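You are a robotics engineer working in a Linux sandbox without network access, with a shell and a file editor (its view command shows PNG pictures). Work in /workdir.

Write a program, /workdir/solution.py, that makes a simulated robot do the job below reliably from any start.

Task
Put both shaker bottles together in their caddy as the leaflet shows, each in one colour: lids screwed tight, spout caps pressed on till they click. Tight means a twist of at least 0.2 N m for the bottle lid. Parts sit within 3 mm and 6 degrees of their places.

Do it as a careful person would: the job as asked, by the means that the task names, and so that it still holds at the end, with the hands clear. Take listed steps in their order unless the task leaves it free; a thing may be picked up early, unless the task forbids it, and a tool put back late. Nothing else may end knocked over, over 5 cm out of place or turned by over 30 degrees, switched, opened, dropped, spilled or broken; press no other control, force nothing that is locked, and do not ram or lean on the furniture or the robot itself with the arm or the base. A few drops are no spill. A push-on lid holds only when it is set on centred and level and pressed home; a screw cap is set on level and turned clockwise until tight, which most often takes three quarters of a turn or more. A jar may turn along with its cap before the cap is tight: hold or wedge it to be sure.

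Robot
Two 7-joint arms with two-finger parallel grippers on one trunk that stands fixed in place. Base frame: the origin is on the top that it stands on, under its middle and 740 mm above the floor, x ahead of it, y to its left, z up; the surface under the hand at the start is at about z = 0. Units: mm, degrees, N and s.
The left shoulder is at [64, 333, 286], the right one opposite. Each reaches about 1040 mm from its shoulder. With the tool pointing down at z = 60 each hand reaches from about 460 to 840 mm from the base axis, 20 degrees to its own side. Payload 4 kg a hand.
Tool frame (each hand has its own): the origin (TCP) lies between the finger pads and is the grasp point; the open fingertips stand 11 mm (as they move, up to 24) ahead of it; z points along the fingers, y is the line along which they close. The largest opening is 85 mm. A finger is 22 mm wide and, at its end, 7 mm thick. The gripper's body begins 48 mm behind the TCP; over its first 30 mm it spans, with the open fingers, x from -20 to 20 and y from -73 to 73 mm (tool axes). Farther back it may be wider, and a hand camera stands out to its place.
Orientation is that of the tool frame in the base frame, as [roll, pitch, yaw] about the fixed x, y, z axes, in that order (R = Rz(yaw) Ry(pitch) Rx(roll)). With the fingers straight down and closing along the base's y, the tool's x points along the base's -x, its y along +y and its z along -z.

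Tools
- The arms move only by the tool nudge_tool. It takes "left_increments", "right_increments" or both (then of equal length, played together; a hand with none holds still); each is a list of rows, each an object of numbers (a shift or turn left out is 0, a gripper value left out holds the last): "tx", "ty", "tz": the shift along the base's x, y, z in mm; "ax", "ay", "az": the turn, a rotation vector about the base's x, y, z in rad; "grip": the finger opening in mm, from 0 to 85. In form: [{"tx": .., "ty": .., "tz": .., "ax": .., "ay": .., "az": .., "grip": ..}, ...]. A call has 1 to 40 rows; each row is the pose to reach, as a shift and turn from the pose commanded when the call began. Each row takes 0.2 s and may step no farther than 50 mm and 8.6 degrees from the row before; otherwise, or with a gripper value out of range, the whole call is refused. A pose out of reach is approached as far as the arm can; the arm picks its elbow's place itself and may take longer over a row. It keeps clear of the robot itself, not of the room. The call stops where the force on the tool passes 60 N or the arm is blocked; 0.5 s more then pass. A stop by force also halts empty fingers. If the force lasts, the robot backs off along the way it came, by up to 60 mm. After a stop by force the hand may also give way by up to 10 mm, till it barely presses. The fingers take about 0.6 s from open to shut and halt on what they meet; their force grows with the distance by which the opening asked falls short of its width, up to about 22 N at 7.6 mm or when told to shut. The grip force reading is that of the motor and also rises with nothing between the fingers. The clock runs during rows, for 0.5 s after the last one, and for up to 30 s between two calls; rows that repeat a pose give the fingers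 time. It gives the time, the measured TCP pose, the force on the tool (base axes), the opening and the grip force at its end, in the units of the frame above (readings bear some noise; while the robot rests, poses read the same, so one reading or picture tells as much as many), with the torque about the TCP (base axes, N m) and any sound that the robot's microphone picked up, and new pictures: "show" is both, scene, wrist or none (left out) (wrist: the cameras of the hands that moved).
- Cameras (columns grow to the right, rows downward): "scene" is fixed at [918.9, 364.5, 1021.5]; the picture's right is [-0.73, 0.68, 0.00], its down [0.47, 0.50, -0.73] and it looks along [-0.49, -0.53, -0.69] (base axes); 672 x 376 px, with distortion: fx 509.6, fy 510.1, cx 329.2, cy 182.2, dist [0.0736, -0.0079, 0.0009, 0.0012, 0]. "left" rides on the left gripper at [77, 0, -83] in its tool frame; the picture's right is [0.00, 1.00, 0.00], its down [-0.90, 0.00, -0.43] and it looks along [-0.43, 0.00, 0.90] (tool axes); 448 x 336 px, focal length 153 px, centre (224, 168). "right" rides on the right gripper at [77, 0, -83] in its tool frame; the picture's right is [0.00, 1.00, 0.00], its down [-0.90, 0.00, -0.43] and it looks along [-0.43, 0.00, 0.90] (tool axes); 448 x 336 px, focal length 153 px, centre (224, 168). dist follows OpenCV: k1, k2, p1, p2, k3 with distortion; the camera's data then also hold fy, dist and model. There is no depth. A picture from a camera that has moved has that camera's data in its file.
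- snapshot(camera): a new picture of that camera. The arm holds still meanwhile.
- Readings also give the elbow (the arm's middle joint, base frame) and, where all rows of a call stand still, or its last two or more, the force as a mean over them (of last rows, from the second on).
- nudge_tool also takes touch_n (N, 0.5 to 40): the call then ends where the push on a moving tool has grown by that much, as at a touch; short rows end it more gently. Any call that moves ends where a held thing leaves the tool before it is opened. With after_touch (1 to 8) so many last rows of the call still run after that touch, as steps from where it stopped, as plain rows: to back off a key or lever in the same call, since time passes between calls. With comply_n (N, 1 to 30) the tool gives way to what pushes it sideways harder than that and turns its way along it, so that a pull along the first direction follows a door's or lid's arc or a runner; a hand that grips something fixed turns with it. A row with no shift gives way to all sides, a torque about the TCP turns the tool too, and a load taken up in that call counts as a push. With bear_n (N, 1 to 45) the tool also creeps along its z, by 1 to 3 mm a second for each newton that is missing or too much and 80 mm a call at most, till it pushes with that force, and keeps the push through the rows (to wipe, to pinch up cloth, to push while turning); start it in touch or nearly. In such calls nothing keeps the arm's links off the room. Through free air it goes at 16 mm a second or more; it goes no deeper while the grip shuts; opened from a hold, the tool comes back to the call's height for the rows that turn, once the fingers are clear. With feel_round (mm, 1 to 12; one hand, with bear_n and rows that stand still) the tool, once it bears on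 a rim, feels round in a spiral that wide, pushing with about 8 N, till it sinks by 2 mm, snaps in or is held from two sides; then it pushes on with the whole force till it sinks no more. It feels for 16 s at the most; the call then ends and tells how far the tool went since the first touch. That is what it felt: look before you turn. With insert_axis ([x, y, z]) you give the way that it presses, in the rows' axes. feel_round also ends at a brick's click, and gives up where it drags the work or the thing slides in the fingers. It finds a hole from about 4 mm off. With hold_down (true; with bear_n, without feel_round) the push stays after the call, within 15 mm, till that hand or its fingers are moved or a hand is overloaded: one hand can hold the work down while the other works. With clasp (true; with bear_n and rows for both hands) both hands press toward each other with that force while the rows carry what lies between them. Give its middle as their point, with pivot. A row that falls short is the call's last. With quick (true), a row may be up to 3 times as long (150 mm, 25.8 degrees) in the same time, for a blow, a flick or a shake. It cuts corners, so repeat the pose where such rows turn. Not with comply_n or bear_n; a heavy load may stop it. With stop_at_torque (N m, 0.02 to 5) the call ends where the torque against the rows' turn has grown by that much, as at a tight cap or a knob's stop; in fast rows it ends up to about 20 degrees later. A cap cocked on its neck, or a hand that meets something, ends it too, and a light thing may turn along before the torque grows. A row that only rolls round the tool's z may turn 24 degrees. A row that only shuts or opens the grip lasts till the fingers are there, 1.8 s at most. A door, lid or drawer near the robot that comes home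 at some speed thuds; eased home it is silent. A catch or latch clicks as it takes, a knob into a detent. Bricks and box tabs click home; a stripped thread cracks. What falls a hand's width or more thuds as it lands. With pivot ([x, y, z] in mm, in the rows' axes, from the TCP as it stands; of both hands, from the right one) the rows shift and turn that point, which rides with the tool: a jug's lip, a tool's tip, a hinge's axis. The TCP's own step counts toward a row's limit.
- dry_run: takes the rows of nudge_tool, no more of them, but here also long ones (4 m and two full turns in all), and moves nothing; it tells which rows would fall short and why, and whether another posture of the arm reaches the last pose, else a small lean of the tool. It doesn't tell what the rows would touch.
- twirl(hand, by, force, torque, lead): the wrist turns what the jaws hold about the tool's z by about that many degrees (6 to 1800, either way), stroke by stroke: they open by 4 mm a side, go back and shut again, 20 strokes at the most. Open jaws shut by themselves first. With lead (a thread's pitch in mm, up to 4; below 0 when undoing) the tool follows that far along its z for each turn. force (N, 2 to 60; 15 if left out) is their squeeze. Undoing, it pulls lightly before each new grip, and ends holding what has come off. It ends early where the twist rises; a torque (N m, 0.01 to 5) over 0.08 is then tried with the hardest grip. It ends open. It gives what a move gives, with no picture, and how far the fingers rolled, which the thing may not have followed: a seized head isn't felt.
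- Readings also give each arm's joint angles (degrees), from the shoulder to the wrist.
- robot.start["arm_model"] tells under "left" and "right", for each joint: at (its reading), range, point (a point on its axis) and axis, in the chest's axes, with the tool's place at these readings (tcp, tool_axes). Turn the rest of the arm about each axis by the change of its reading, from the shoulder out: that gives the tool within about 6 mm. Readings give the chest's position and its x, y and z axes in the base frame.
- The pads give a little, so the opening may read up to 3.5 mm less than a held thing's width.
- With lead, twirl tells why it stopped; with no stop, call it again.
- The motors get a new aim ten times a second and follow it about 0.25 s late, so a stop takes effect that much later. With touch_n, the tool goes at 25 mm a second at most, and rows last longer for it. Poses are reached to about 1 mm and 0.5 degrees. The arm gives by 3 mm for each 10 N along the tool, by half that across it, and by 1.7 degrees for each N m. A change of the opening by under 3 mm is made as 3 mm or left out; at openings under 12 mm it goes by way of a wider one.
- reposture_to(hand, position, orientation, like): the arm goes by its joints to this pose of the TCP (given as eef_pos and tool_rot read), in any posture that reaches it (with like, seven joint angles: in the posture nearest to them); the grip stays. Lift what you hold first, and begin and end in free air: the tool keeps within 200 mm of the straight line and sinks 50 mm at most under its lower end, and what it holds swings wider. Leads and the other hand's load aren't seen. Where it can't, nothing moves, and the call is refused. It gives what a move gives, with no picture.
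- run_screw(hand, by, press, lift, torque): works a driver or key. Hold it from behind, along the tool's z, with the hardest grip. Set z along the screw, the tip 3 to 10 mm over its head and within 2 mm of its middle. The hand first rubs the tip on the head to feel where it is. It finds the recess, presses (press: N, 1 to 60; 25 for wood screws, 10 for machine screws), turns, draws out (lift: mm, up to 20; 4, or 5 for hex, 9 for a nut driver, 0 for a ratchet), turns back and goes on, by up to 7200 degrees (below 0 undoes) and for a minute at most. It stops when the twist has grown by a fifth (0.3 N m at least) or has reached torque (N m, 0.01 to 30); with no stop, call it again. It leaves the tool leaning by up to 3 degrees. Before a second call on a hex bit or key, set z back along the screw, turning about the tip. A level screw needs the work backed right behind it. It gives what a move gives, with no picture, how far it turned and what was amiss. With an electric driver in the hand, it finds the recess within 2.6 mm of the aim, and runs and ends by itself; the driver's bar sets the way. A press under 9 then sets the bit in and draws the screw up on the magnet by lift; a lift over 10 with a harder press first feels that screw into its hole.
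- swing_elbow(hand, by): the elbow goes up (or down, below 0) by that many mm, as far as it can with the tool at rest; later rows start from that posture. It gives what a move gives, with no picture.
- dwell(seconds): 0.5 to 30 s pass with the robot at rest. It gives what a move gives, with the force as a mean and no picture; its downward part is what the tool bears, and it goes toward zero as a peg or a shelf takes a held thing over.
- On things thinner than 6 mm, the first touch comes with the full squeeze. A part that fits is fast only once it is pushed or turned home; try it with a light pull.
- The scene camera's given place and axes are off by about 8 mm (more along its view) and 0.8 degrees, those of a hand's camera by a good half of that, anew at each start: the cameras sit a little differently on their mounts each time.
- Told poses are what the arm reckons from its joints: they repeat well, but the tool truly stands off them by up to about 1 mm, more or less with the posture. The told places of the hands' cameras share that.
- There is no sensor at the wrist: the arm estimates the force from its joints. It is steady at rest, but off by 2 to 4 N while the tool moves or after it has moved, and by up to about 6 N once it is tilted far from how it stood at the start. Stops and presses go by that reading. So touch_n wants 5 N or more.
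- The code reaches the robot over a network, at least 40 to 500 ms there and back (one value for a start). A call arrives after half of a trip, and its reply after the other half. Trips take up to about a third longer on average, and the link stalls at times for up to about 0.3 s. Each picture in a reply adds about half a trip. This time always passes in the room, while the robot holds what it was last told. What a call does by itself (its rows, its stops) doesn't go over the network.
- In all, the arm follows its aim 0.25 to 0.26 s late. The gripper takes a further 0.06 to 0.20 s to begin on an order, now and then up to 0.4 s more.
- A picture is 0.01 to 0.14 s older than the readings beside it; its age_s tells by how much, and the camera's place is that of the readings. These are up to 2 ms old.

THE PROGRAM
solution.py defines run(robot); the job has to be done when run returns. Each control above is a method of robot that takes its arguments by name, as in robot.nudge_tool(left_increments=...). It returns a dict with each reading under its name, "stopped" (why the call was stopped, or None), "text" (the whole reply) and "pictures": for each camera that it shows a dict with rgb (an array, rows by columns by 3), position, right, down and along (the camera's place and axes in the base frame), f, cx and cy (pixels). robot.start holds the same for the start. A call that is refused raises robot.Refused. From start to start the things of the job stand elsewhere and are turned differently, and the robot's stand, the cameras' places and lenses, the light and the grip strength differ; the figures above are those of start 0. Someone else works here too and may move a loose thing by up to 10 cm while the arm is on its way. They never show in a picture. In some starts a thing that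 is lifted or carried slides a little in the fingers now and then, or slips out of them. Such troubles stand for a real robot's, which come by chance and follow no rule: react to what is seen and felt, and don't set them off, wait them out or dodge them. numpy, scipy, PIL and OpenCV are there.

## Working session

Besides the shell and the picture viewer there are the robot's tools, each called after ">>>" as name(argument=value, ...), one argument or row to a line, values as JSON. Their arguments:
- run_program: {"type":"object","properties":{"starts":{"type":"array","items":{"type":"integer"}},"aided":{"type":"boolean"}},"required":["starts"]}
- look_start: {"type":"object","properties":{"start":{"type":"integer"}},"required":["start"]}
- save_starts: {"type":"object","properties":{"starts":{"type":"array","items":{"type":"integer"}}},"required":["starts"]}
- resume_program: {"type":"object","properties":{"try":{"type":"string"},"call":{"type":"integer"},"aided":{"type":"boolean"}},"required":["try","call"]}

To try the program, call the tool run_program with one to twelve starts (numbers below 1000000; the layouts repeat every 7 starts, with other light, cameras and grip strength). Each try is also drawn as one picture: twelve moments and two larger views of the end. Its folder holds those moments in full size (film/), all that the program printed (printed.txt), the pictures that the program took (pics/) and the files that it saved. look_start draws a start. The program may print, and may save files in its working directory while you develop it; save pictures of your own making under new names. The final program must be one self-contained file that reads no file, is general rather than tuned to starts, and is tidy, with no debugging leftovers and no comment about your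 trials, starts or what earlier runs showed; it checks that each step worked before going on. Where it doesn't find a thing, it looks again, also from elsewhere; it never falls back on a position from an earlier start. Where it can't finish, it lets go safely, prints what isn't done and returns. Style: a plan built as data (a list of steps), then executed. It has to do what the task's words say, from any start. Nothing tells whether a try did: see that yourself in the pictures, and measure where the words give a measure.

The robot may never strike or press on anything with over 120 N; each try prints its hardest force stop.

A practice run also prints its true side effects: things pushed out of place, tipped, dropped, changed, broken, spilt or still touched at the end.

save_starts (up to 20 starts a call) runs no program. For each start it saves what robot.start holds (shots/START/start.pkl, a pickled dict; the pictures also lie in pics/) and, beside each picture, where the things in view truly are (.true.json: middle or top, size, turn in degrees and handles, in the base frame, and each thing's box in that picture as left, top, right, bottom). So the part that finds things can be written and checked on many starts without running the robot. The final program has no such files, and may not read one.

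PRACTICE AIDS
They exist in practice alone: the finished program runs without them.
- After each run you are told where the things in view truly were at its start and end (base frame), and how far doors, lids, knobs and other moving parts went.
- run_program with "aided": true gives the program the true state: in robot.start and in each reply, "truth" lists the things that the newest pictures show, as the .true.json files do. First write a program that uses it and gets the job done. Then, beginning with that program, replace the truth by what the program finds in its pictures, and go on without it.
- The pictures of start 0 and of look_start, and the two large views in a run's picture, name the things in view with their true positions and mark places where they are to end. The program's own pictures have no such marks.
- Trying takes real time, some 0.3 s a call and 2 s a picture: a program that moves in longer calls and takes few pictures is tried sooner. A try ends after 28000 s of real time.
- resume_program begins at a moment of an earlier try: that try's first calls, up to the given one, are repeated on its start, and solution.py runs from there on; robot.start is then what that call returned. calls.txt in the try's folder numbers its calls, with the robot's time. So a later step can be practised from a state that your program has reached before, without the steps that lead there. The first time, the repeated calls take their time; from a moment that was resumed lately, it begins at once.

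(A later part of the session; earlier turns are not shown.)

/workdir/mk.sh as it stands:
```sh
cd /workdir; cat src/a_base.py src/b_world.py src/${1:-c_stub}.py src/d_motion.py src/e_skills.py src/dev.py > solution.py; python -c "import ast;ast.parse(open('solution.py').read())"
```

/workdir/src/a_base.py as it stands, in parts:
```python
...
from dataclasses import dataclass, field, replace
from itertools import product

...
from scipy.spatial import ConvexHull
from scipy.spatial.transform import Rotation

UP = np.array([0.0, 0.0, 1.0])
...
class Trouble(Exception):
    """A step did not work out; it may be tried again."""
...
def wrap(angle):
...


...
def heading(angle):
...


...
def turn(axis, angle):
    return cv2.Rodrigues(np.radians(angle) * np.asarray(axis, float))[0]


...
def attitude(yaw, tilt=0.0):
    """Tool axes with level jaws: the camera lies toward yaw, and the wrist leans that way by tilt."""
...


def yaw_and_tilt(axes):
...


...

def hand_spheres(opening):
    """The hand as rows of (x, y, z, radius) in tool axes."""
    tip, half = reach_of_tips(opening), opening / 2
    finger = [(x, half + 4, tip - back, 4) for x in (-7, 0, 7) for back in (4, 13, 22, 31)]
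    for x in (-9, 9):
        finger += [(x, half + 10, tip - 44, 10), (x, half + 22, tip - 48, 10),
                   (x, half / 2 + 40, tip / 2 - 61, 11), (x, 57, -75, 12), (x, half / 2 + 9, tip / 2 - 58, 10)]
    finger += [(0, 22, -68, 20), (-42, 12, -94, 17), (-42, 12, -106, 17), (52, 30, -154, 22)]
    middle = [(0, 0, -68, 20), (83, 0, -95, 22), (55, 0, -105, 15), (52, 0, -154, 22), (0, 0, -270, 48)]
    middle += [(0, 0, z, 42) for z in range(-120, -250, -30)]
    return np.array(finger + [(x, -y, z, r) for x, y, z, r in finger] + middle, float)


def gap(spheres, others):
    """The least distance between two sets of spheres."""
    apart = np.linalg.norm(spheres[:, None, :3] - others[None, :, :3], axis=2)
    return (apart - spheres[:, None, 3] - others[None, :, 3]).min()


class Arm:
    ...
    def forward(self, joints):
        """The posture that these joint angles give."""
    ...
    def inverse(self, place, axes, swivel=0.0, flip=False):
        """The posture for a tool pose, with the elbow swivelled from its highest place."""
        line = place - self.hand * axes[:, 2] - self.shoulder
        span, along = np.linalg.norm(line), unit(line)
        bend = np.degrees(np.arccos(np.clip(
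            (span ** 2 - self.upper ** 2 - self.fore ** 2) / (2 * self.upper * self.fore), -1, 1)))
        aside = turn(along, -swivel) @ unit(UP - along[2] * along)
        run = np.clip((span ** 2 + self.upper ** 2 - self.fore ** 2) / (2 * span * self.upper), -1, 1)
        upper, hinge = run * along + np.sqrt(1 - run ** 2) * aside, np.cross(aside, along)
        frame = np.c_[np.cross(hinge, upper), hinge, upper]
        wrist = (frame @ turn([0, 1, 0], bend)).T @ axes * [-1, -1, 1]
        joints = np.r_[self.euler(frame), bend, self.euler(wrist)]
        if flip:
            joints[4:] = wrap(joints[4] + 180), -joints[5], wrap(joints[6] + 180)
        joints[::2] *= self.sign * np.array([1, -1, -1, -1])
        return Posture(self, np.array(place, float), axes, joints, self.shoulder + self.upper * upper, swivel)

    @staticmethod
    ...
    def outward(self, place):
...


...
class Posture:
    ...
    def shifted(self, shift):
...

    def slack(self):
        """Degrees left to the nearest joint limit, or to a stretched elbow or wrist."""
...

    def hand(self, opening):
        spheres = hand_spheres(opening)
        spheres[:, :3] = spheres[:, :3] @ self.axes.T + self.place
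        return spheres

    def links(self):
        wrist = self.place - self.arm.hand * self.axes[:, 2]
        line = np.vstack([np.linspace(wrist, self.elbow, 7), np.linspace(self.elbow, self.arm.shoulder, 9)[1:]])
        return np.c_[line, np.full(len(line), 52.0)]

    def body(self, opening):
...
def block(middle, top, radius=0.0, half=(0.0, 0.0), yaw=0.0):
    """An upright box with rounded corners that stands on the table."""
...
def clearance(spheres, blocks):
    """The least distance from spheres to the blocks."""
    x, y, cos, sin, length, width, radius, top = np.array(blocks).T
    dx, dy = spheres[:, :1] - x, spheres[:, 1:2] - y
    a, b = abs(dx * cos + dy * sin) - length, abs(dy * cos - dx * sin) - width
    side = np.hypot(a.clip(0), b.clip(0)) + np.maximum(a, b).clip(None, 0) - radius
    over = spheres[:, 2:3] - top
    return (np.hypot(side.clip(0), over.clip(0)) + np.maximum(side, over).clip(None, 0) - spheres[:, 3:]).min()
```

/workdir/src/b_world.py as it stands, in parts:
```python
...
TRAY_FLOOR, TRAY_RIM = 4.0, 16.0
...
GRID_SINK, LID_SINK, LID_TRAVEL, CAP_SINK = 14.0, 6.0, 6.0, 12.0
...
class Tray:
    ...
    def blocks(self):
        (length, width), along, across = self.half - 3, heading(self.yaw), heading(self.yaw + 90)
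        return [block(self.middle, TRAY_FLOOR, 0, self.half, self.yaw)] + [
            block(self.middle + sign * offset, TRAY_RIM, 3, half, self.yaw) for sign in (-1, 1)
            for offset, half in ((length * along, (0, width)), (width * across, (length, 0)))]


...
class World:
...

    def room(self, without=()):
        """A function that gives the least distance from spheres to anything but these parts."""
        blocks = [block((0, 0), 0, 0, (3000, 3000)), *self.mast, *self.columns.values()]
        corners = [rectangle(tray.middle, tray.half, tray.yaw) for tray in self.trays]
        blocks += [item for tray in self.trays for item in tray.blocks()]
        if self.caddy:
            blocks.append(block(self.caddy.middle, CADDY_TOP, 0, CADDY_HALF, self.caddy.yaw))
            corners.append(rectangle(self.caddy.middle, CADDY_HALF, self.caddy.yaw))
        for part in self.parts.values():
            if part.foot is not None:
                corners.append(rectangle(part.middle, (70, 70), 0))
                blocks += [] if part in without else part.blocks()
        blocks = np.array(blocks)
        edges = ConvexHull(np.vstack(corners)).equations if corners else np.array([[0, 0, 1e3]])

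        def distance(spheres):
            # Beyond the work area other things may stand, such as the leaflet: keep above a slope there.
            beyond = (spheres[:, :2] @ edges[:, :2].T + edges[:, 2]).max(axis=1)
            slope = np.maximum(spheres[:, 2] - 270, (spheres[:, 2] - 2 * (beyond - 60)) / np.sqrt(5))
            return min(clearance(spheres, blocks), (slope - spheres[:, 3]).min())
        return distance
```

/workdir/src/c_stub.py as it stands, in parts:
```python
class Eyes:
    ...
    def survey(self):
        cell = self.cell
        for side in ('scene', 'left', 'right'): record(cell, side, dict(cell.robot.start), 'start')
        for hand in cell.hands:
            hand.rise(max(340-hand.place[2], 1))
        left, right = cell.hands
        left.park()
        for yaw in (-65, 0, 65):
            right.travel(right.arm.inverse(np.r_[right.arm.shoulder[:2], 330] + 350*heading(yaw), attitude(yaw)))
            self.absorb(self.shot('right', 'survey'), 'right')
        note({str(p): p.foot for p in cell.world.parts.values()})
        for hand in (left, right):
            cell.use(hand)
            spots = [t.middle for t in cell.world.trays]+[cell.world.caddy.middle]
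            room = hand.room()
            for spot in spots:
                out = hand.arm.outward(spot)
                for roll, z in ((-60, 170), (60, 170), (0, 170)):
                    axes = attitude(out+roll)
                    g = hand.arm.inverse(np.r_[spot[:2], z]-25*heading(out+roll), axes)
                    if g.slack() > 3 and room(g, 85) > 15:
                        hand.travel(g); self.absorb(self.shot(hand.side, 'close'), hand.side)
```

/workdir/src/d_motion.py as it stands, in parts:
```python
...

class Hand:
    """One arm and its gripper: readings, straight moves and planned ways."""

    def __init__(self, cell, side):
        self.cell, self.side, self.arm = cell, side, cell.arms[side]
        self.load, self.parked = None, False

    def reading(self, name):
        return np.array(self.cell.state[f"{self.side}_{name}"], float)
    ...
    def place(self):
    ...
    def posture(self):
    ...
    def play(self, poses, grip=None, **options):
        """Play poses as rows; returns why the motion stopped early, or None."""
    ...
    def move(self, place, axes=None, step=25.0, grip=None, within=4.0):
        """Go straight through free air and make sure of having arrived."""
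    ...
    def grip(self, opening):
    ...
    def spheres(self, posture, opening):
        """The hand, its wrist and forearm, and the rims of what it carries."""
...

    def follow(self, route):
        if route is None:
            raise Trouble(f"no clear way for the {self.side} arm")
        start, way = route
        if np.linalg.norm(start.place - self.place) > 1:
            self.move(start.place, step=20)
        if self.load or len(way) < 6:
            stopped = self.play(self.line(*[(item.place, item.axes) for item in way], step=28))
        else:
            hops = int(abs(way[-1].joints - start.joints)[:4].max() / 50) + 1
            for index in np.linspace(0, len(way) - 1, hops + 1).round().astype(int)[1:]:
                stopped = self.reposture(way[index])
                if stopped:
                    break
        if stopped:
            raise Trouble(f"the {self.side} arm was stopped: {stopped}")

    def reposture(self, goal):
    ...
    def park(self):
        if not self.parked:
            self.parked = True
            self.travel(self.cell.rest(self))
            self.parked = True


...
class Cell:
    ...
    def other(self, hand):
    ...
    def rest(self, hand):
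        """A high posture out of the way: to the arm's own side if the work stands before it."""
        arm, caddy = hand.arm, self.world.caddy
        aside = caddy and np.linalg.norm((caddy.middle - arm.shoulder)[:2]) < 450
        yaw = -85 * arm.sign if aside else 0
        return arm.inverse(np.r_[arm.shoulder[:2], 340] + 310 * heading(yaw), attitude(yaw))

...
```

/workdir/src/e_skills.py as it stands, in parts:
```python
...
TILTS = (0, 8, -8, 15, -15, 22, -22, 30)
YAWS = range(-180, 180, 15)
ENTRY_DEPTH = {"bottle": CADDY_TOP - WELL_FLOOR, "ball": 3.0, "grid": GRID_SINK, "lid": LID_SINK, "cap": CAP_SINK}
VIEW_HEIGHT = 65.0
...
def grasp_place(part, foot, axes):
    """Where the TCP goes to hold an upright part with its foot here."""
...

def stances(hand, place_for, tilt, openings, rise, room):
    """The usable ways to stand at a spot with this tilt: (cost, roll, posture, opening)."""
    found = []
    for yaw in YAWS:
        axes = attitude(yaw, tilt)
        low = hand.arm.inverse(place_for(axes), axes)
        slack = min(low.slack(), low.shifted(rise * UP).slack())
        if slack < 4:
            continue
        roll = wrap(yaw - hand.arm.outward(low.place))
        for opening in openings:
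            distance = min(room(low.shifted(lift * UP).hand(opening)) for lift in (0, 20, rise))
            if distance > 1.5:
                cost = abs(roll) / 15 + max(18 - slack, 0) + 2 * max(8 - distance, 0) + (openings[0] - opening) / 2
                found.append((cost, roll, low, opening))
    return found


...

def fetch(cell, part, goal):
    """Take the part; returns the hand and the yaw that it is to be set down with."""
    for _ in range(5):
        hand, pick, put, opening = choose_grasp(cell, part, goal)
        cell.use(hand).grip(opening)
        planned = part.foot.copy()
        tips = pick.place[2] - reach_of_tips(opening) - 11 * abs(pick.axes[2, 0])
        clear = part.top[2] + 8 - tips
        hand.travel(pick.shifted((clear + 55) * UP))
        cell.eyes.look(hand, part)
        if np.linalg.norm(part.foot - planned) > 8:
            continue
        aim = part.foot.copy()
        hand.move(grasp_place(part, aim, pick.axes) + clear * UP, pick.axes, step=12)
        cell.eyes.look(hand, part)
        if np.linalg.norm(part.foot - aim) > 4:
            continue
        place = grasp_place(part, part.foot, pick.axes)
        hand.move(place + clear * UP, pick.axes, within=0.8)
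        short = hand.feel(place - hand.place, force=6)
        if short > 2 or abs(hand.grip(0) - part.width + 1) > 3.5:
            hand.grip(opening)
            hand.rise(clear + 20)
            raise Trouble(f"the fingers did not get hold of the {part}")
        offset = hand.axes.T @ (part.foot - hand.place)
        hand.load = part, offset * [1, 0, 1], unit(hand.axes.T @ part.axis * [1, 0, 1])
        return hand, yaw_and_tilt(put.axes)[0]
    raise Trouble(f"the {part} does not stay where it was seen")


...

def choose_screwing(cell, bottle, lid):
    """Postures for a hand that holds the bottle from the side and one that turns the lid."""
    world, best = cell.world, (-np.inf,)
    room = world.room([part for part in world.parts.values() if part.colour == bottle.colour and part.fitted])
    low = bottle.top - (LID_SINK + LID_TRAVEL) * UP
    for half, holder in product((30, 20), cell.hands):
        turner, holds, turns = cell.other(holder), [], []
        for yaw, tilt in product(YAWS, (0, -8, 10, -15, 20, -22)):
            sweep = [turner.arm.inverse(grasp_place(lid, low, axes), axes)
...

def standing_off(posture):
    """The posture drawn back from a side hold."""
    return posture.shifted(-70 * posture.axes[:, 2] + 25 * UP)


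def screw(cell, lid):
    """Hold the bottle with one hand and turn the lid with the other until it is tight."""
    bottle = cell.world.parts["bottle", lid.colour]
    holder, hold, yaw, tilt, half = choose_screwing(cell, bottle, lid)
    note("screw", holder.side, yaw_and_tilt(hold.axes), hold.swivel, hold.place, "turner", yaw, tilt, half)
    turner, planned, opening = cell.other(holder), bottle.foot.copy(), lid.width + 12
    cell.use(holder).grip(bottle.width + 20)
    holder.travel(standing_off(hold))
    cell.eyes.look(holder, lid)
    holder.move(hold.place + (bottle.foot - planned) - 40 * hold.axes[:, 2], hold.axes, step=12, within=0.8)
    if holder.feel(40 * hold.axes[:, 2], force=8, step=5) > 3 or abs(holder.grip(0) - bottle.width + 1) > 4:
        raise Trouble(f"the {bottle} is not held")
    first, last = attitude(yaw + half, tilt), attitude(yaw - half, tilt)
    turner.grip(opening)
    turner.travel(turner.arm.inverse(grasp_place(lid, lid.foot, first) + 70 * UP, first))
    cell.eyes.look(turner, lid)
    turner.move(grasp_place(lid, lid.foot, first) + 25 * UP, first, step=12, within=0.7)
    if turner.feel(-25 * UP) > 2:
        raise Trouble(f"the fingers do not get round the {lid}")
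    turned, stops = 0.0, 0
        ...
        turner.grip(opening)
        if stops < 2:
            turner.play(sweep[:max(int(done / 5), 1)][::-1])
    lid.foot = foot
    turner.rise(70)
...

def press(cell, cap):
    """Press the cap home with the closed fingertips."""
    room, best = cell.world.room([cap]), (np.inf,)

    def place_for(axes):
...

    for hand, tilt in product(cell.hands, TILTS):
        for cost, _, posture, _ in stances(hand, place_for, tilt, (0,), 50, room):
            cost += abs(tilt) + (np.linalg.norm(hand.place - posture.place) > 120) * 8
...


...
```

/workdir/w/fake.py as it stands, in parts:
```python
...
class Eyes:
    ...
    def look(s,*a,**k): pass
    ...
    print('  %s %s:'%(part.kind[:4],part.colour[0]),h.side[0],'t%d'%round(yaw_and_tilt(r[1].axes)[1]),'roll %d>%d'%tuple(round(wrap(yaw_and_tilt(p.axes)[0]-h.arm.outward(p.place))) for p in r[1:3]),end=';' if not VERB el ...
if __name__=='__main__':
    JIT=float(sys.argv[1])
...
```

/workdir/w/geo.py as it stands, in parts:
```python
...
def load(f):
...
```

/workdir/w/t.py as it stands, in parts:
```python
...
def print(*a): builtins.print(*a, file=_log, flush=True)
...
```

```bash
cd /workdir; python - <<'EOF'
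s=open('src/a_base.py').read()
s=s.replace('''        """The posture for a tool pose, with the elbow swivelled from its highest place."""
        line =''','''        """The posture for a tool pose, with the elbow swivelled from its highest place."""
        rough = self.forward(self.ideal(place, axes, swivel, flip))
        joints = self.ideal(2 * place - rough.place, axes, swivel, flip) if rough.slack() > -15 else rough.joints
        return Posture(self, np.array(place, float), axes, joints, rough.elbow, swivel)

    def ideal(self, place, axes, swivel, flip):
        """Joint angles of an arm without the small offsets between its links."""
        line =''')
s=s.replace('''        return Posture(self, np.array(place, float), axes, joints, self.shoulder + self.upper * upper, swivel)
''','''        return joints
''')
s=s.replace("""    return cv2.Rodrigues(np.radians(angle) * np.asarray(axis, float))[0]
""","""    return cv2.Rodrigues(np.radians(angle) * np.asarray(axis, float))[0]
""")
open('src/a_base.py','w').write(s)
s=open('src/e_skills.py').read()
s=s.replace("max(18 - slack, 0)","max(10 - slack, 0)")
open('src/e_skills.py','w').write(s)
s=open('w/fake.py').read()
s=s.replace("if __name__","""_route=Hand.route
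def route(self,goal):
    r=_route(self,goal)
    if r is None:
        room=self.room(); here=self.posture; th=self.cell.world.room(self.load[:1] if self.load else ()); o=self.cell.other(self); ob=o.posture.body(o.opening)
        print('\\n   NO ROUTE',self.side,here.place,here.joints,'->',goal.place,goal.joints)
        for nm,P in (('here',here),('goal',goal)):
            print('     ',nm,[(l,round(P.shifted(l*UP).slack()),round(th(self.spheres(P.shifted(l*UP),self.opening))),round(gap(P.shifted(l*UP).body(self.opening),ob))) for l in range(0,200,25)])
    return r
Hand.route=route
if __name__""")
open('w/fake.py','w').write(s)
EOF
python w/fake.py 0 0 1 2 3 4 5 6
```

```text
start 0
  bott y: r t22 roll -4>3;  bott t: r t22 roll -9>-5;  ball y: r t15 roll -3>3;  ball t: r t22 roll 4>-5;  grid y: l t0 roll -2>2;  grid t: l t-8 roll 50>33;  lid y: l t0 roll 1>2;  lid t: r t22 roll 0>-5;
   NO ROUTE left [370. 330. 340.] [-37.   2. -36.  99.   1.  80.   0.] -> [ 198. -257.  194.] [76. 39.  0. 71. -2. 62. 15.]
      here [(0, 37, 53, 172), (25, 33, 78, 171), (50, 28, 103, 171), (75, 24, 128, 171), (100, 19, 153, 171), (125, 15, 178, 172), (150, 10, 203, 172), (175, 5, 228, 171)]
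      goal [(0, 47, 42, 10), (25, 49, 42, -1), (50, 46, 42, -3), (75, 43, 42, -1), (100, 39, 43, 3), (125, 35, 46, 12), (150, 30, 59, 28), (175, 24, 66, 39)]

   NO ROUTE left [370. 330. 340.] [-24.   2. -23.  99.   1.  80.   1.] -> [ 198. -257.  194.] [76. 39.  0. 71. -2. 62. 15.]
      here [(0, 37, 53, 171), (25, 33, 78, 170), (50, 28, 103, 170), (75, 24, 128, 170), (100, 19, 153, 170), (125, 15, 178, 171), (150, 10, 203, 171), (175, 5, 228, 171)]
      goal [(0, 47, 42, 10), (25, 49, 42, -1), (50, 46, 42, -3), (75, 43, 42, -1), (100, 39, 43, 3), (125, 35, 46, 12), (150, 30, 59, 28), (175, 24, 66, 39)]
FAILED no clear way for the left arm
FAILED screw lid yellow no clear way for the left arm

   calls 149 14s
start 1
  bott y: r t22 roll -4>-7;  bott t: r t15 roll 6>0;  ball y: r t22 roll -3>-7;  ball t: r t22 roll 4>0;  grid y: l t0 roll 1>2;  grid t: r t22 roll 0>0;  lid y: l t0 roll 4>2;  lid t: r t22 roll -3>0;
   NO ROUTE left [370. 330. 340.] [-37.   2. -36.  99.   1.  80.   0.] -> [ 195. -274.  192.] [  77.   48.   -0.   54.    0.   78. -152.]
      here [(0, 37, 53, 208), (25, 33, 78, 207), (50, 28, 103, 207), (75, 24, 128, 207), (100, 19, 153, 207), (125, 15, 178, 207), (150, 10, 203, 207), (175, 5, 228, 206)]
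      goal [(0, 23, 31, 2), (25, 23, 31, -11), (50, 23, 31, -13), (75, 23, 33, -11), (100, 18, 35, -8), (125, 12, 38, 3), (150, 4, 52, 17), (175, -10, 59, 22)]

   NO ROUTE left [370. 330. 340.] [-24.   2. -23.  99.   1.  80.   1.] -> [ 195. -274.  192.] [  77.   48.   -0.   54.    0.   78. -152.]
      here [(0, 37, 53, 207), (25, 33, 78, 206), (50, 28, 103, 206), (75, 24, 128, 206), (100, 19, 153, 206), (125, 15, 178, 207), (150, 10, 203, 207), (175, 5, 228, 206)]
      goal [(0, 23, 31, 2), (25, 23, 31, -11), (50, 23, 31, -13), (75, 23, 33, -11), (100, 18, 35, -8), (125, 12, 38, 3), (150, 4, 52, 17), (175, -10, 59, 22)]
FAILED no clear way for the left arm
FAILED screw lid yellow no clear way for the left arm

   calls 160 14s
start 2
  bott y: r t15 roll -1>4;  bott t: l t0 roll -6>2;  ball y: r t15 roll -48>-25;  ball t: l t0 roll 7>2;
   NO ROUTE left [ 119. -118.   33.] [ 79.  41.  -6. 105.   7.  34. -13.] -> [ 208. -327.  220.] [77. 59.  0. 26.  0. 95. -2.]
      here [(0, 19, -2, 114), (25, 23, 23, 102), (50, 27, 47, 93), (75, 30, 52, 88), (100, 34, 51, 86), (125, 38, 50, 84), (150, 42, 50, 81), (175, 47, 49, 81)]
      goal [(0, 6, 23, 28), (25, -1, 23, 30), (50, -17, 26, 29), (75, -20, 36, 32), (100, -20, 48, 30), (125, -20, 58, 34), (150, -20, 73, 31), (175, -20, 78, 35)]
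  grid y: r t15 roll 2>4;  grid t: r t22 roll -1>-1;  lid y: r t15 roll 1>4;  lid t: r t22 roll 7>-1;
   NO ROUTE left [370. 330. 340.] [-37.   2. -37.  99.   1.  80.   0.] -> [ 208. -327.  211.] [ 77.  59.  -0.  28.   0.  93. -32.]
      here [(0, 37, 55, 238), (25, 33, 80, 241), (50, 28, 105, 245), (75, 24, 130, 251), (100, 19, 155, 259), (125, 14, 180, 269), (150, 10, 205, 280), (175, 5, 230, 293)]
      goal [(0, 8, 38, -4), (25, 2, 38, 1), (50, -8, 39, 13), (75, -20, 40, 31), (100, -20, 42, 40), (125, -20, 53, 46), (150, -20, 60, 52), (175, -20, 71, 63)]

   NO ROUTE left [370. 330. 340.] [-25.   2. -23.  99.   1.  80.   1.] -> [ 208. -327.  211.] [ 77.  59.  -0.  28.   0.  93. -32.]
      here [(0, 37, 55, 238), (25, 33, 80, 241), (50, 28, 105, 245), (75, 24, 130, 251), (100, 19, 155, 259), (125, 14, 180, 269), (150, 10, 205, 280), (175, 5, 230, 293)]
      goal [(0, 8, 38, -4), (25, 2, 38, 1), (50, -8, 39, 13), (75, -20, 40, 31), (100, -20, 42, 40), (125, -20, 53, 46), (150, -20, 60, 52), (175, -20, 71, 63)]
FAILED no clear way for the left arm
FAILED screw lid teal no clear way for the left arm

   calls 240 22s
start 3
  bott y: r t30 roll -4>5;  bott t: r t8 roll -9>-4;  ball y: r t22 roll -3>5;  ball t: r t8 roll 4>-4;  grid y: l t-8 roll -89>-71;
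   NO ROUTE left [220.  40.  41.] [ 49.  32.  -6. 127. -13.  22. 108.] -> [ 194. -341.  208.] [75. 58.  0. 31. -8. 89. 75.]
      here [(0, 6, -2, 297), (25, 11, 23, 292), (50, 16, 44, 288), (75, 21, 66, 282), (100, 24, 84, 279), (125, 26, 104, 277), (150, 28, 123, 277), (175, 31, 123, 278)]
      goal [(0, 11, 9, 17), (25, 5, 10, 14), (50, -3, 23, 17), (75, -20, 44, 15), (100, -20, 50, 17), (125, -20, 55, 15), (150, -20, 55, 18), (175, -20, 57, 16)]

   NO ROUTE left [370. 330. 340.] [-53.   3. -54.  99.   3.  80.  -1.] -> [ 194. -341.  208.] [75. 58.  0. 31. -8. 89. 75.]
      here [(0, 37, 28, 556), (25, 33, 53, 556), (50, 28, 78, 556), (75, 24, 103, 556), (100, 19, 128, 556), (125, 14, 153, 556), (150, 10, 178, 556), (175, 5, 203, 556)]
      goal [(0, 11, 9, 17), (25, 5, 10, 14), (50, -3, 23, 17), (75, -20, 44, 15), (100, -20, 50, 17), (125, -20, 55, 15), (150, -20, 55, 18), (175, -20, 57, 16)]
FAILED no clear way for the left arm
FAILED install grid yellow no clear way for the left arm

   calls 77 3s
start 4
  bott y: r t30 roll -4>3;  bott t: r t15 roll -9>-4;  ball y: r t22 roll -4>3;  ball t: r t22 roll 3>-3;  grid y: l t0 roll -30>-26;  grid t: r t22 roll 2>-3;
   NO ROUTE left [ 187. -303.  173.] [ 75.  53. -10.  47.   8.  80.  23.] -> [370. 330. 340.] [ -0.   0.   0. 100.   0.  80.   0.]
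      here [(0, 27, 8, 14), (25, 24, 10, 14), (50, 20, 10, 15), (75, 16, 10, 15), (100, 10, 10, 16), (125, 3, 12, 16), (150, -10, 22, 17), (175, -20, 33, 17)]
      goal [(0, 37, 54, 556), (25, -5, 79, 545), (50, -5, 104, 545), (75, -5, 129, 545), (100, -5, 154, 545), (125, 15, 179, 556), (150, 10, 204, 556), (175, 5, 229, 556)]
FAILED no clear way for the left arm
FAILED install grid teal no clear way for the left arm

   calls 85 4s
start 5
  bott y: r t22 roll 1>7;  bott t: r t15 roll -8>-2;  ball y: r t15 roll 2>7;  ball t: r t15 roll -7>-2;  grid y: l t0 roll 0>2;  grid t: r t22 roll 5>-2;  lid y: l t0 roll 6>2;  lid t: r t15 roll 4>-2;
   NO ROUTE left [370. 330. 340.] [-37.   2. -36.  99.   1.  80.   0.] -> [ 204. -270.  192.] [  76.   47.    0.   55.   -0.   77. -151.]
      here [(0, 37, 53, 207), (25, 33, 78, 210), (50, 28, 103, 210), (75, 24, 128, 210), (100, 19, 153, 211), (125, 15, 178, 211), (150, 10, 203, 211), (175, 5, 228, 210)]
      goal [(0, 24, 40, 6), (25, 24, 40, -5), (50, 24, 40, -7), (75, 24, 42, -5), (100, 19, 44, -2), (125, 13, 47, 8), (150, 6, 59, 23), (175, -7, 67, 30)]

   NO ROUTE left [370. 330. 340.] [-25.   2. -23.  99.   1.  80.   1.] -> [ 204. -270.  192.] [  76.   47.    0.   55.   -0.   77. -151.]
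      here [(0, 37, 53, 207), (25, 33, 78, 210), (50, 28, 103, 210), (75, 24, 128, 210), (100, 19, 153, 210), (125, 14, 178, 211), (150, 10, 203, 210), (175, 5, 228, 209)]
      goal [(0, 24, 40, 6), (25, 24, 40, -5), (50, 24, 40, -7), (75, 24, 42, -5), (100, 19, 44, -2), (125, 13, 47, 8), (150, 6, 59, 23), (175, -7, 67, 30)]
FAILED no clear way for the left arm
FAILED screw lid yellow no clear way for the left arm

   calls 156 14s
start 6
  bott y: r t22 roll -2>5;  bott t: r t22 roll -7>-2;  ball y: r t15 roll -2>5;  ball t: r t22 roll 5>-1;  grid y: l t0 roll -2>2;  grid t: r t22 roll -8>-1;  lid y: l t0 roll -1>2;  lid t: r t22 roll 2>-1;
   NO ROUTE left [370. 330. 340.] [-37.   2. -36.  99.   1.  80.   0.] -> [ 211. -302.  192.] [  76.   53.    0.   43.    0.   84. -151.]
      here [(0, 37, 53, 213), (25, 33, 78, 213), (50, 28, 103, 215), (75, 24, 128, 218), (100, 19, 153, 222), (125, 15, 178, 228), (150, 10, 203, 235), (175, 5, 228, 245)]
      goal [(0, 23, 32, 1), (25, 19, 32, 1), (50, 15, 32, -5), (75, 9, 33, -3), (100, 1, 36, 0), (125, -14, 39, 6), (150, -20, 52, 20), (175, -20, 62, 31)]

   NO ROUTE left [370. 330. 340.] [-24.   2. -23.  99.   1.  80.   1.] -> [ 211. -302.  192.] [  76.   53.    0.   43.    0.   84. -151.]
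      here [(0, 37, 53, 213), (25, 33, 78, 213), (50, 28, 103, 215), (75, 24, 128, 218), (100, 19, 153, 222), (125, 15, 178, 228), (150, 10, 203, 235), (175, 5, 228, 245)]
      goal [(0, 23, 32, 1), (25, 19, 32, 1), (50, 15, 32, -5), (75, 9, 33, -3), (100, 1, 36, 0), (125, -14, 39, 6), (150, -20, 52, 20), (175, -20, 62, 31)]
FAILED no clear way for the left arm
FAILED screw lid yellow no clear way for the left arm

   calls 158 13s
```

```bash
cd /workdir; python - <<'EOF'
s=open('src/a_base.py').read()
s=s.replace("""        if flip:
""","""        if abs(joints[2]) > 90:
            joints[:3] = wrap(joints[0] + 180), -joints[1], wrap(joints[2] + 180)
        if flip:
""")
s=s.replace("from itertools","from functools import lru_cache\nfrom itertools")
s=s.replace("def hand_spheres(","@lru_cache(maxsize=None)\ndef hand_spheres(")
s=s.replace("spheres = hand_spheres(opening)\n","spheres = hand_spheres(round(opening)).copy()\n")
s=s.replace("""        return np.c_[line, np.full(len(line), 52.0)]""","""        return np.c_[line, [54] + [45] * 5 + [56] + [48] * 7 + [54]]""")
s=s.replace("""    apart = np.linalg.norm(spheres[:, None, :3] - others[None, :, :3], axis=2)
    return (apart - spheres[:, None, 3] - others[None, :, 3]).min()""","""    return (cdist(spheres[:, :3], others[:, :3]) - spheres[:, 3:] - others[:, 3]).min()""")
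s=s.replace("from scipy.spatial.transform","from scipy.spatial.distance import cdist\nfrom scipy.spatial.transform")
open('src/a_base.py','w').write(s)

s=open('src/d_motion.py').read()
a=s.index("    def room(self, without=()):"); b=s.index("    def follow(self, route):")
s=s[:a]+'''    def room(self, opening, other=None, without=()):
        """A function that gives a posture's least distance to the things and the other arm."""
        things = self.cell.world.room([*without, *(self.load or ())[:1]])
        others = (other or self.cell.other(self).posture).body(70)

        def distance(posture):
            spheres = self.spheres(posture, opening)
            return min(things(spheres), gap(spheres, others), gap(posture.links(), others))
        return distance

    def travel(self, goal):
        """Go to a posture along a clear way."""
        self.follow(route(self.posture, goal, self.room(self.opening)))
        self.move(goal.place, goal.axes)

'''+s[b:]
s=s.replace('''    def follow(self, route):
        if route is None:
            raise Trouble(f"no clear way for the {self.side} arm")
        start, way = route
        if np.linalg.norm(start.place - self.place) > 1:
            self.move(start.place, step=20)
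        if self.load or len(way) < 6:
            stopped = self.play(self.line(*[(item.place, item.axes) for item in way], step=28))
        else:
            hops = int(abs(way[-1].joints - start.joints)[:4].max() / 50) + 1
            for index in np.linspace(0, len(way) - 1, hops + 1).round().astype(int)[1:]:
                stopped = self.reposture(way[index])
                if stopped:
                    break
        if stopped:
            raise Trouble(f"the {self.side} arm was stopped: {stopped}")
''','''    def follow(self, stops):
        if stops is None:
            raise Trouble(f"no clear way for the {self.side} arm")
        if np.linalg.norm(stops[0].place - self.place) > 1:
            self.move(stops[0].place, step=20)
        for start, end in zip(stops, stops[1:]):
            change = abs(end.joints - start.joints)
            if self.load or change.max() < 20:
                goals = [(item.place, item.axes) for item in between(start, end, 4)]
                stopped = self.play(self.line(*goals, step=30, swing=8))
            else:
                hops = between(start, end, 55 * change.max() / max(change[:4].max(), 1))
                stopped = next(filter(None, map(self.reposture, hops)), None)
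            if stopped:
                raise Trouble(f"the {self.side} arm was stopped: {stopped}")
''')
s=s.replace('''            self.parked = True
            self.travel(self.cell.rest(self))''','''            self.travel(self.cell.rest(self))''')
s=s.replace('''class Hand:''','''def between(start, end, step):
    """Postures on the straight way of the joints, the last one included."""
    count = int(abs(end.joints - start.joints).max() / step) + 1
    return [start.arm.forward(joints) for joints in np.linspace(start.joints, end.joints, count + 1)[1:-1]] + [end]


def route(here, goal, room, detours=150):
    """Postures that lead clear to the goal: straight up, across by the joints, straight down."""
    def lifts(posture):
        found, least = [], min(room(posture) - 2, 4)
        for lift in range(0, 300, 25):
            raised = posture.shifted(lift * UP) if lift else posture
            distance = room(raised)
            if lift and (raised.slack() < min(0, posture.slack()) or distance < least):
                break
            if distance > 5:
                found.append((lift ** 2 + 3000 * max(15 - distance, 0), raised, min(distance - 2, 14)))
        return found

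    def clear(start, end, need):
        count = int(abs(end.joints - start.joints).max() / 3) + 2
        steps = np.linspace(start.joints, end.joints, count + 1)[1:-1]
        return all(room(here.arm.forward(joints)) > need for first in (2, 0, 3, 1) for joints in steps[first::4])

    ends = sorted(product(lifts(here), lifts(goal)), key=lambda pair: pair[0][0] + pair[1][0])
    for (_, start, first), (_, end, last) in ends:
        if clear(start, end, min(first, last)):
            return [start, end]
    chance = np.random.default_rng(0)
    for _ in range(detours if ends else 0):
        (_, start, first), (_, end, last) = ends[chance.integers(len(ends))]
        share = chance.uniform(0.2, 0.8, 7)
        via = here.arm.forward(share * start.joints + (1 - share) * end.joints + chance.normal(0, 15, 7))
        if via.slack() > 0 and via.place[2] < 550 and room(via) > 20 and clear(start, via, first) and clear(via, end, last):
            return [start, via, end]
    return None


class Hand:''')
s=s.replace("+ 310 * heading(yaw)","+ 380 * heading(yaw)")
open('src/d_motion.py','w').write(s)

s=open('src/e_skills.py').read()
a=s.index("def stances("); b=s.index("def fetch(")
s=s[:a]+'''def stances(hand, place_for, tilt, openings, rise, without):
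    """The usable ways to stand at a spot with this tilt: (cost, roll, posture, opening)."""
    found, rest = [], hand.cell.rest(hand.cell.other(hand))
    rooms = [hand.room(opening, rest, without) for opening in openings]
    for yaw in YAWS:
        axes = attitude(yaw, tilt)
        low = hand.arm.inverse(place_for(axes), axes)
        if low.slack() < 2 or (high := low.shifted(rise * UP)).slack() < 2:
            continue
        roll, slack = wrap(yaw - hand.arm.outward(low.place)), min(low.slack(), high.slack())
        column = low, replace(low, place=low.place + 20 * UP)
        for opening, room in zip(openings, rooms):
            near, far = min(map(room, column)), room(high)
            if near > 1 and far > 8:
                cost = abs(roll) / 12 + max(8 - slack, 0) + 2 * max(5 - near, 0) + max(15 - far, 0)
                found.append((cost + (openings[0] - opening) / 2, roll, low, opening))
    return found


def choose_grasp(cell, part, goal):
    """The hand, its postures at the part and at the goal, and the opening to come with."""
    best = (np.inf,)
    stack = [other for other in cell.world.parts.values() if other.colour == part.colour and other.fitted]
    openings = (min(part.width + 22, 85), part.width + 10)
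    for tilt, hand in product(TILTS, cell.hands):
        if abs(tilt) >= best[0]:
            break
        puts = stances(hand, lambda axes: grasp_place(part, goal, axes), tilt, (part.width + 10,),
                       ENTRY_DEPTH[part.kind] + VIEW_HEIGHT, [part, *stack])
        picks = puts and stances(hand, lambda axes: grasp_place(part, part.foot, axes), tilt, openings, 110, [part])
        for pick, put in product(picks, puts):
            cost = abs(tilt) + pick[0] + put[0] + abs(pick[1] - put[1]) / 6
            if cost < best[0]:
                best = cost, hand, pick[2], put[2], pick[3]
    if len(best) == 1:
        raise Trouble(f"no way to take the {part}")
    return best[1:]


'''+s[b:]
a=s.index("def choose_screwing("); b=s.index("def standing_off(")
s=s[:a]+'''def turning_ways(hand, lid, foot, half, room):
    """The ways to swing the lid to and fro by half: (distance, merit, spheres, yaw, tilt, start)."""
    for yaw, tilt in product(YAWS, (0, -8, 10, -15, 20, -22)):
        sweep = [hand.arm.inverse(grasp_place(lid, foot, axes), axes)
                 for axes in (attitude(yaw + half * end, tilt) for end in (1, 0, -1))]
        sweep += [sweep[0].shifted(lift * UP) for lift in (35, 70)]
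        slack = min(posture.slack() for posture in sweep)
        if slack > 2 and np.ptp([posture.joints[6] for posture in sweep]) < 150:
            distance = min(room(posture.hand(lid.width + 12)) for posture in sweep)
            if distance > 4:
                body = np.vstack([posture.body(lid.width + 12) for posture in sweep])
                yield distance, min(slack, 15) / 3 - abs(tilt) / 4, body, yaw, tilt, sweep[-1]


def holding_ways(hand, bottle, room):
    """The ways to hold the bottle from the side: (distance, merit, spheres, posture)."""
    for yaw, tilt, drop, swivel in product(range(-180, 180, 10), (-85, -78, 66), (46, 36), range(-60, 61, 30)):
        posture = hand.arm.inverse(bottle.top - drop * UP, attitude(yaw, tilt), swivel)
        if posture.slack() > 5 and (back := standing_off(posture)).slack() > 5:
            distance = min(room(np.vstack([item.hand(bottle.width + 20), item.links()[:9]])) for item in (posture, back))
            if distance > 4:
                merit = min(posture.slack(), back.slack(), 15) / 3 - abs(swivel) / 30
                yield distance, merit, posture.body(bottle.width), posture


def choose_screwing(cell, bottle, lid):
    """The hand that holds the bottle, its posture, and the other hand's yaw, tilt and half stroke."""
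    room = cell.world.room([part for part in cell.world.parts.values() if part.colour == bottle.colour and part.fitted])
    foot = bottle.top - (LID_SINK + LID_TRAVEL) * UP
    for half, need in ((30, 8), (20, 4)):
        pairs = []
        for holder in cell.hands:
            turns = list(turning_ways(cell.other(holder), lid, foot, half, room))
            for hold, turning in product(holding_ways(holder, bottle, room) if turns else (), turns):
                least = min(hold[0], turning[0], gap(hold[2], turning[2]), 20)
                if least > need:
                    pairs.append((least + hold[1] + turning[1], holder, hold[3], *turning[3:]))
        for _, holder, hold, yaw, tilt, above in sorted(pairs, key=lambda pair: -pair[0])[:40]:
            turner = cell.other(holder)
            if (route(cell.rest(turner), above, turner.room(lid.width + 12, hold), 40) and
                    route(cell.rest(holder), standing_off(hold), holder.room(bottle.width + 20, cell.rest(turner)), 40)):
                return holder, hold, yaw, tilt, half
    raise Trouble(f"no room for two hands at the {bottle}")


'''+s[b:]
s=s.replace("""    room, best = cell.world.room([cap]), (np.inf,)""","""    best = (np.inf,)""").replace("tilt, (0,), 50, room):","tilt, (0,), 50, [cap]):")
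open('src/e_skills.py','w').write(s)

s=open('src/b_world.py').read()
s=s.replace("""            return min(clearance(spheres, blocks), (slope - spheres[:, 3]).min())""","""            floor = clearance(spheres, floors) + 3
            return min(clearance(spheres, blocks), floor, (slope - spheres[:, 3]).min())""")
s=s.replace("""        blocks = [block((0, 0), 0, 0, (3000, 3000)), *self.mast, *self.columns.values()]
""","""        blocks = [*self.mast, *self.columns.values()]
        floors = [block((0, 0), 0, 0, (3000, 3000))] + [block(t.middle, TRAY_FLOOR, 0, t.half, t.yaw) for t in self.trays]
""")
s=s.replace("""        return [block(self.middle, TRAY_FLOOR, 0, self.half, self.yaw)] + [
            block(self.middle + sign * offset, TRAY_RIM, 3, half, self.yaw) for sign in (-1, 1)
            for offset""","""        return [block(self.middle + sign * offset, TRAY_RIM, 3, half, self.yaw) for sign in (-1, 1)
                for offset""")
s=s.replace("        blocks = np.array(blocks)\n","        blocks, floors = np.array(blocks), np.array(floors)\n")
s=s.replace("np.array(blocks).T","blocks.T")
open('src/b_world.py','w').write(s)
s=open('src/a_base.py').read().replace("np.array(blocks).T","blocks.T"); open('src/a_base.py','w').write(s)
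s=open('src/c_stub.py').read().replace("room = hand.room()","room = hand.room(85)").replace("room(g, 85)","room(g)"); open('src/c_stub.py','w').write(s)

s=open('w/fake.py').read()
a=s.index("_route=Hand.route"); b=s.index("if __name__")
s=s[:a]+'''_route=route
def route(here,goal,room,*a):
    r=_route(here,goal,room,*a)
    if r is None and not a:
        print('\\n   NO ROUTE',here.arm.side,here.place,here.joints,'->',goal.place,goal.joints)
        for nm,P in (('here',here),('goal',goal)):
            print('     ',nm,[(l,round(P.shifted(l*UP).slack()),round(room(P.shifted(l*UP)))) for l in range(0,200,25)])
    if r and len(r)>2 and not a: print('(via)',end='')
    return r
_cs=choose_screwing
def choose_screwing(cell,bottle,lid):
    t=time.time(); r=_cs(cell,bottle,lid); print('\\n   screw',bottle.colour,r[0].side,np.round(yaw_and_tilt(r[1].axes)),r[1].swivel,r[1].joints,r[2:],'%.0fs'%(time.time()-t),end=''); return r
'''+s[b:]
open('w/fake.py','w').write(s)
EOF
python w/fake.py 0 0 1 2 3 > /tmp/a.txt 2>&1 & python w/fake.py 0 4 5 6 > /tmp/b.txt 2>&1; wait; cat /tmp/a.txt /tmp/b.txt
```

```text
start 0
  bott y: r t15 roll -4>3;  bott t: r t15 roll -9>-5;  ball y: r t15 roll -3>3;  ball t: r t8 roll 4>-5;  grid y: l t0 roll -2>2;  grid t: l t-8 roll 5>3;  lid y: l t0 roll 1>2;  lid t: r t8 roll 0>-5;
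   screw yellow right [250. -85.] 30 [  75.   78.   28.  101.   -2.   88. -153.] (45, 0, 30) 4s
   NO ROUTE left [ 198. -258.  186.] [  73.   46.   -9.   59.    7.   75. -156.] -> [440. 330. 340.] [-0. 10.  0. 90.  0. 81.  0.]
      here [(0, 18, 1), (25, 18, -4), (50, 19, -12), (75, 19, -10), (100, 19, -8), (125, 20, -1), (150, 14, 11), (175, 6, 24)]
      goal [(0, 36, 53), (25, 32, 78), (50, 27, 103), (75, 23, 128), (100, 18, 153), (125, 13, 178), (150, 8, 203), (175, 3, 203)]
FAILED no clear way for the left arm
FAILED screw lid yellow no clear way for the left arm

   calls 213 7s
start 1
  bott y: r t22 roll -4>-7;  bott t: r t15 roll 6>0;  ball y: r t15 roll -3>-7;  ball t: r t8 roll 4>0;  grid y: l t0 roll 1>2;  grid t: r t8 roll 0>0;  lid y: l t0 roll 4>2;  lid t: r t8 roll -3>0;
   screw yellow right [250. -85.] 30 [  75.   78.   28.  104.   -1.   85. -153.] (45, 0, 30) 3s
   NO ROUTE left [ 195. -274.  186.] [  73.   49.   -9.   55.    7.   77. -156.] -> [440. 330. 340.] [-0. 10.  0. 90.  0. 81.  0.]
      here [(0, 18, 1), (25, 18, -3), (50, 18, -12), (75, 19, -10), (100, 19, -7), (125, 14, -1), (150, 6, 14), (175, -5, 16)]
      goal [(0, 36, 53), (25, 32, 78), (50, 27, 103), (75, 23, 128), (100, 18, 153), (125, 13, 178), (150, 8, 203), (175, 3, 205)]
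FAILED no clear way for the left arm
FAILED screw lid yellow no clear way for the left arm

   calls 220 7s
start 2
  bott y: r t15 roll -1>4;  bott t: l t0 roll -6>2;  ball y: r t8 roll -49>-40;  ball t: l t0 roll 7>2;(via)  grid y: r t8 roll 2>4;  grid t: r t8 roll -1>-1;  lid y: r t8 roll 1>4;  lid t: r t15 roll 7>-1;
   screw yellow right [ 70. -78.] -30 [-105.   75.  -28.  112.   -6.   69.  153.] (-90, -15, 30) 2s
   screw teal right [250. -85.] 60 [  86.   88.   53.  112.  -13.   79. -125.] (-105, -8, 30) 3s(via)  cap y: r t8 roll -4>4;  cap t: r t8 roll -3>-1;
   calls 371 11s
start 3
  bott y: r t22 roll -4>5;  bott t: r t8 roll -9>-4;  ball y: r t15 roll -3>5;  ball t: r t0 roll 4>-4;  grid y: r t15 roll 8>5;  grid t: r t0 roll 2>-4;  lid y: l t0 roll 17>19;  lid t: r t0 roll -18>-19;
   screw yellow right [240. -85.] 30 [  62.   78.   27.  111.    1.   77. -154.] (30, 0, 30) 3s
   screw teal right [ 60. -85.] -30 [-105.   77.  -27.  115.  -18.   66.  158.] (-90, -22, 30) 2s  cap y: l t-8 roll -35>-41;  cap t: r t0 roll 1>-4;
   calls 363 10s
start 4
  bott y: r t22 roll -4>3;  bott t: r t15 roll -9>-4;  ball y: r t15 roll -4>3;  ball t: r t8 roll 3>-4;  grid y: l t0 roll 30>34;  grid t: r t8 roll 2>-3;  lid y: l t0 roll 33>34;  lid t: r t8 roll -1>-4;
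   screw yellow right [240. -78.] 60 [  83.   86.   54.  111.  -20.   84. -124.] (45, 0, 30) 3s
   NO ROUTE left [ 187. -303.  186.] [  75.   53.  -10.   46.    8.   82. -157.] -> [440. 330. 340.] [-0. 10. -0. 90.  0. 81.  0.]
      here [(0, 17, -6), (25, 17, -3), (50, 17, -2), (75, 13, -3), (100, 6, -7), (125, -3, -16), (150, -20, -39), (175, -20, -32)]
      goal [(0, 36, 53), (25, 32, 78), (50, 27, 103), (75, 23, 128), (100, 18, 153), (125, 13, 159), (150, 8, 159), (175, 3, 158)]
FAILED no clear way for the left arm
FAILED screw lid yellow no clear way for the left arm

   calls 222 6s
start 5
  bott y: r t15 roll 1>7;  bott t: r t15 roll -8>-2;  ball y: r t15 roll 2>7;  ball t: r t8 roll -7>-2;  grid y: l t0 roll 0>2;  grid t: r t8 roll 5>-2;  lid y: l t0 roll 6>2;  lid t: r t8 roll 4>-2;
   screw yellow right [250. -85.] 30 [  74.   78.   28.  102.   -0.   86. -153.] (-90, 0, 30) 4s
   screw teal right [110. -85.] -30 [-70.  77. -28. 103.  -3.  84. 153.] (-90, -15, 30) 2s  cap y: l t0 roll 2>2;  cap t: r t8 roll 6>-2;
   calls 374 12s
start 6
  bott y: r t22 roll -2>5;  bott t: r t15 roll -7>-2;  ball y: r t15 roll -2>5;  ball t: r t8 roll 5>-2;  grid y: l t0 roll -2>2;  grid t: r t8 roll -8>-2;  lid y: l t0 roll -1>2;  lid t: r t15 roll 2>-2;
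   screw yellow right [240. -78.] 30 [  64.   73.   29.  107.   -1.   79. -151.] (-105, 0, 30) 3s
   screw teal right [ 70. -85.] -30 [-107.   77.  -27.  115.   -6.   71.  155.] (-105, -15, 30) 2s  cap y: l t0 roll -6>2;  cap t: r t8 roll 5>-2;
   calls 376 11s
```

```bash
cd /workdir; python - <<'EOF'
s=open('src/e_skills.py').read()
s=s.replace("""        if stops < 2:
            turner.play(sweep[:max(int(done / 5), 1)][::-1])
""","""        turner.play(sweep[:max(int(done / 5), 1)][::-1])
""")
s=s.replace("""    cell.eyes.look(turner, lid)
    holder.grip(bottle.width + 20)
""","""    cell.eyes.look(turner, lid)
    holder.grip(bottle.width + 20)
    turner.park()
""").replace("""    cell.eyes.look(holder, lid)
    turner.park()
""","""    cell.eyes.look(holder, lid)
""")
open('src/e_skills.py','w').write(s)
EOF
python w/fake.py 12 7 8 9 10 11 12 13 > /tmp/a.txt 2>&1 & python w/fake.py 0 0 1 4 > /tmp/b.txt 2>&1; wait; cat /tmp/a.txt /tmp/b.txt | grep -v "^  bott"; sh mk.sh
```

```text
start 7
   screw yellow right [250. -85.] 30 [  75.   78.   28.  100.   -2.   88. -153.] (45, 0, 30) 3s
   NO ROUTE left [ 199. -255.  186.] [  72.   46.   -9.   60.    7.   74. -156.] -> [440. 330. 340.] [-0. 10. -0. 90.  0. 81.  0.]
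      here [(0, 18, 4), (25, 19, -6), (50, 19, -11), (75, 19, -9), (100, 20, -6), (125, 20, 3), (150, 15, 16), (175, 8, 27)]
      goal [(0, 36, 53), (25, 32, 78), (50, 27, 103), (75, 23, 128), (100, 18, 153), (125, 13, 178), (150, 8, 198), (175, 3, 197)]
FAILED no clear way for the left arm
FAILED screw lid yellow no clear way for the left arm

   calls 222 6s
start 8
   screw yellow right [250. -85.] 30 [  76.   78.   27.  107.   -2.   81. -153.] (30, 0, 20) 5s
   NO ROUTE left [440. 330. 340.] [ -9.  10. -11.  90.   2.  81.  -2.] -> [ 181. -289.  192.] [  79.   50.    0.   50.   -0.   80. -129.]
      here [(0, 36, 53), (25, 32, 78), (50, 27, 103), (75, 23, 128), (100, 18, 153), (125, 13, 178), (150, 8, 195), (175, 3, 194)]
      goal [(0, 30, 3), (25, 27, -10), (50, 23, -13), (75, 19, -11), (100, 13, -7), (125, 6, 4), (150, -5, 18), (175, -20, 1)]
FAILED no clear way for the left arm
FAILED screw lid yellow no clear way for the left arm

   calls 154 8s
start 9
   screw yellow right [ 70. -85.] -30 [-108.   78.  -27.  110.   -5.   75.  154.] (-105, -22, 20) 3s
   screw teal right [250. -85.] 60 [  87.   88.   53.  112.  -13.   80. -125.] (-105, -8, 30) 3s(via)  cap y: r t8 roll -5>-8;  cap t: r t8 roll -3>-2;
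   calls 373 10s
start 10
   screw yellow right [240. -85.] 30 [  63.   78.   27.  113.    1.   75. -154.] (30, 10, 20) 4s
   screw teal right [ 90. -78.] -30 [-87.  72. -30. 102.  -6.  81. 150.] (-90, -22, 30) 2s  cap y: r t15 roll -5>-6;  cap t: r t0 roll 1>0;
   calls 361 11s
start 11
   screw yellow right [250. -85.] 30 [  76.   78.   27.  107.   -2.   82. -153.] (30, 0, 20) 5s
   NO ROUTE left [440. 330. 340.] [ -9.  10. -11.  90.   2.  81.  -2.] -> [ 181. -288.  192.] [  79.   50.    0.   51.    0.   80. -129.]
      here [(0, 36, 53), (25, 32, 78), (50, 27, 103), (75, 23, 128), (100, 18, 153), (125, 13, 178), (150, 8, 195), (175, 3, 194)]
      goal [(0, 31, 3), (25, 28, -11), (50, 24, -14), (75, 19, -11), (100, 14, -8), (125, 7, 4), (150, -4, 17), (175, -20, 1)]
FAILED no clear way for the left arm
FAILED screw lid yellow no clear way for the left arm

   calls 155 8s
start 12
   screw yellow right [250. -85.] 30 [  75.   78.   28.  101.   -1.   88. -153.] (45, 0, 30) 3s
   NO ROUTE left [ 200. -258.  186.] [  72.   46.   -9.   59.    7.   75. -156.] -> [440. 330. 340.] [-0. 10.  0. 90.  0. 81.  0.]
      here [(0, 18, 4), (25, 19, -4), (50, 19, -10), (75, 19, -8), (100, 20, -5), (125, 20, 4), (150, 14, 18), (175, 6, 28)]
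      goal [(0, 36, 53), (25, 32, 78), (50, 27, 103), (75, 23, 128), (100, 18, 153), (125, 13, 178), (150, 8, 200), (175, 3, 199)]
FAILED no clear way for the left arm
FAILED screw lid yellow no clear way for the left arm

   calls 220 6s
start 13
   screw yellow right [-80. -78.] -30 [ 46.  76. -27. 124.  48.  84. 148.] (-75, 0, 30) 3s
   screw teal right [ 70. -78.] -30 [-104.   72.  -30.  111.   -9.   71.  152.] (-90, -22, 30) 2s  cap y: l t-8 roll 7>1;  cap t: r t0 roll 8>5;
   calls 359 9s
start 0
   screw yellow right [250. -85.] 30 [  75.   78.   28.  101.   -2.   88. -153.] (45, 0, 30) 3s
   NO ROUTE left [ 198. -258.  186.] [  73.   46.   -9.   59.    7.   75. -156.] -> [440. 330. 340.] [-0. 10.  0. 90.  0. 81.  0.]
      here [(0, 18, 3), (25, 18, -5), (50, 19, -11), (75, 19, -9), (100, 19, -6), (125, 20, 3), (150, 14, 17), (175, 6, 27)]
      goal [(0, 36, 53), (25, 32, 78), (50, 27, 103), (75, 23, 128), (100, 18, 153), (125, 13, 178), (150, 8, 198), (175, 3, 197)]
FAILED no clear way for the left arm
FAILED screw lid yellow no clear way for the left arm

   calls 212 6s
start 1
   screw yellow right [250. -85.] 30 [  75.   78.   28.  104.   -1.   85. -153.] (45, 0, 30) 3s
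   NO ROUTE left [ 195. -274.  186.] [  73.   49.   -9.   55.    7.   77. -156.] -> [440. 330. 340.] [-0. 10.  0. 90.  0. 81.  0.]
      here [(0, 18, 4), (25, 18, -6), (50, 18, -11), (75, 19, -9), (100, 19, -6), (125, 14, 2), (150, 6, 18), (175, -5, 27)]
      goal [(0, 36, 53), (25, 32, 78), (50, 27, 103), (75, 23, 128), (100, 18, 153), (125, 13, 178), (150, 8, 202), (175, 3, 200)]
FAILED no clear way for the left arm
FAILED screw lid yellow no clear way for the left arm

   calls 219 6s
start 4
   screw yellow right [240. -78.] 60 [  83.   86.   54.  111.  -20.   84. -124.] (45, 0, 30) 3s
   screw teal right [ 70. -85.] -30 [-105.   77.  -27.  114.   -8.   70.  155.] (-90, -15, 30) 2s(via)  cap y: l t0 roll 28>34;  cap t: r t8 roll 5>-4;
   calls 383 9s
```

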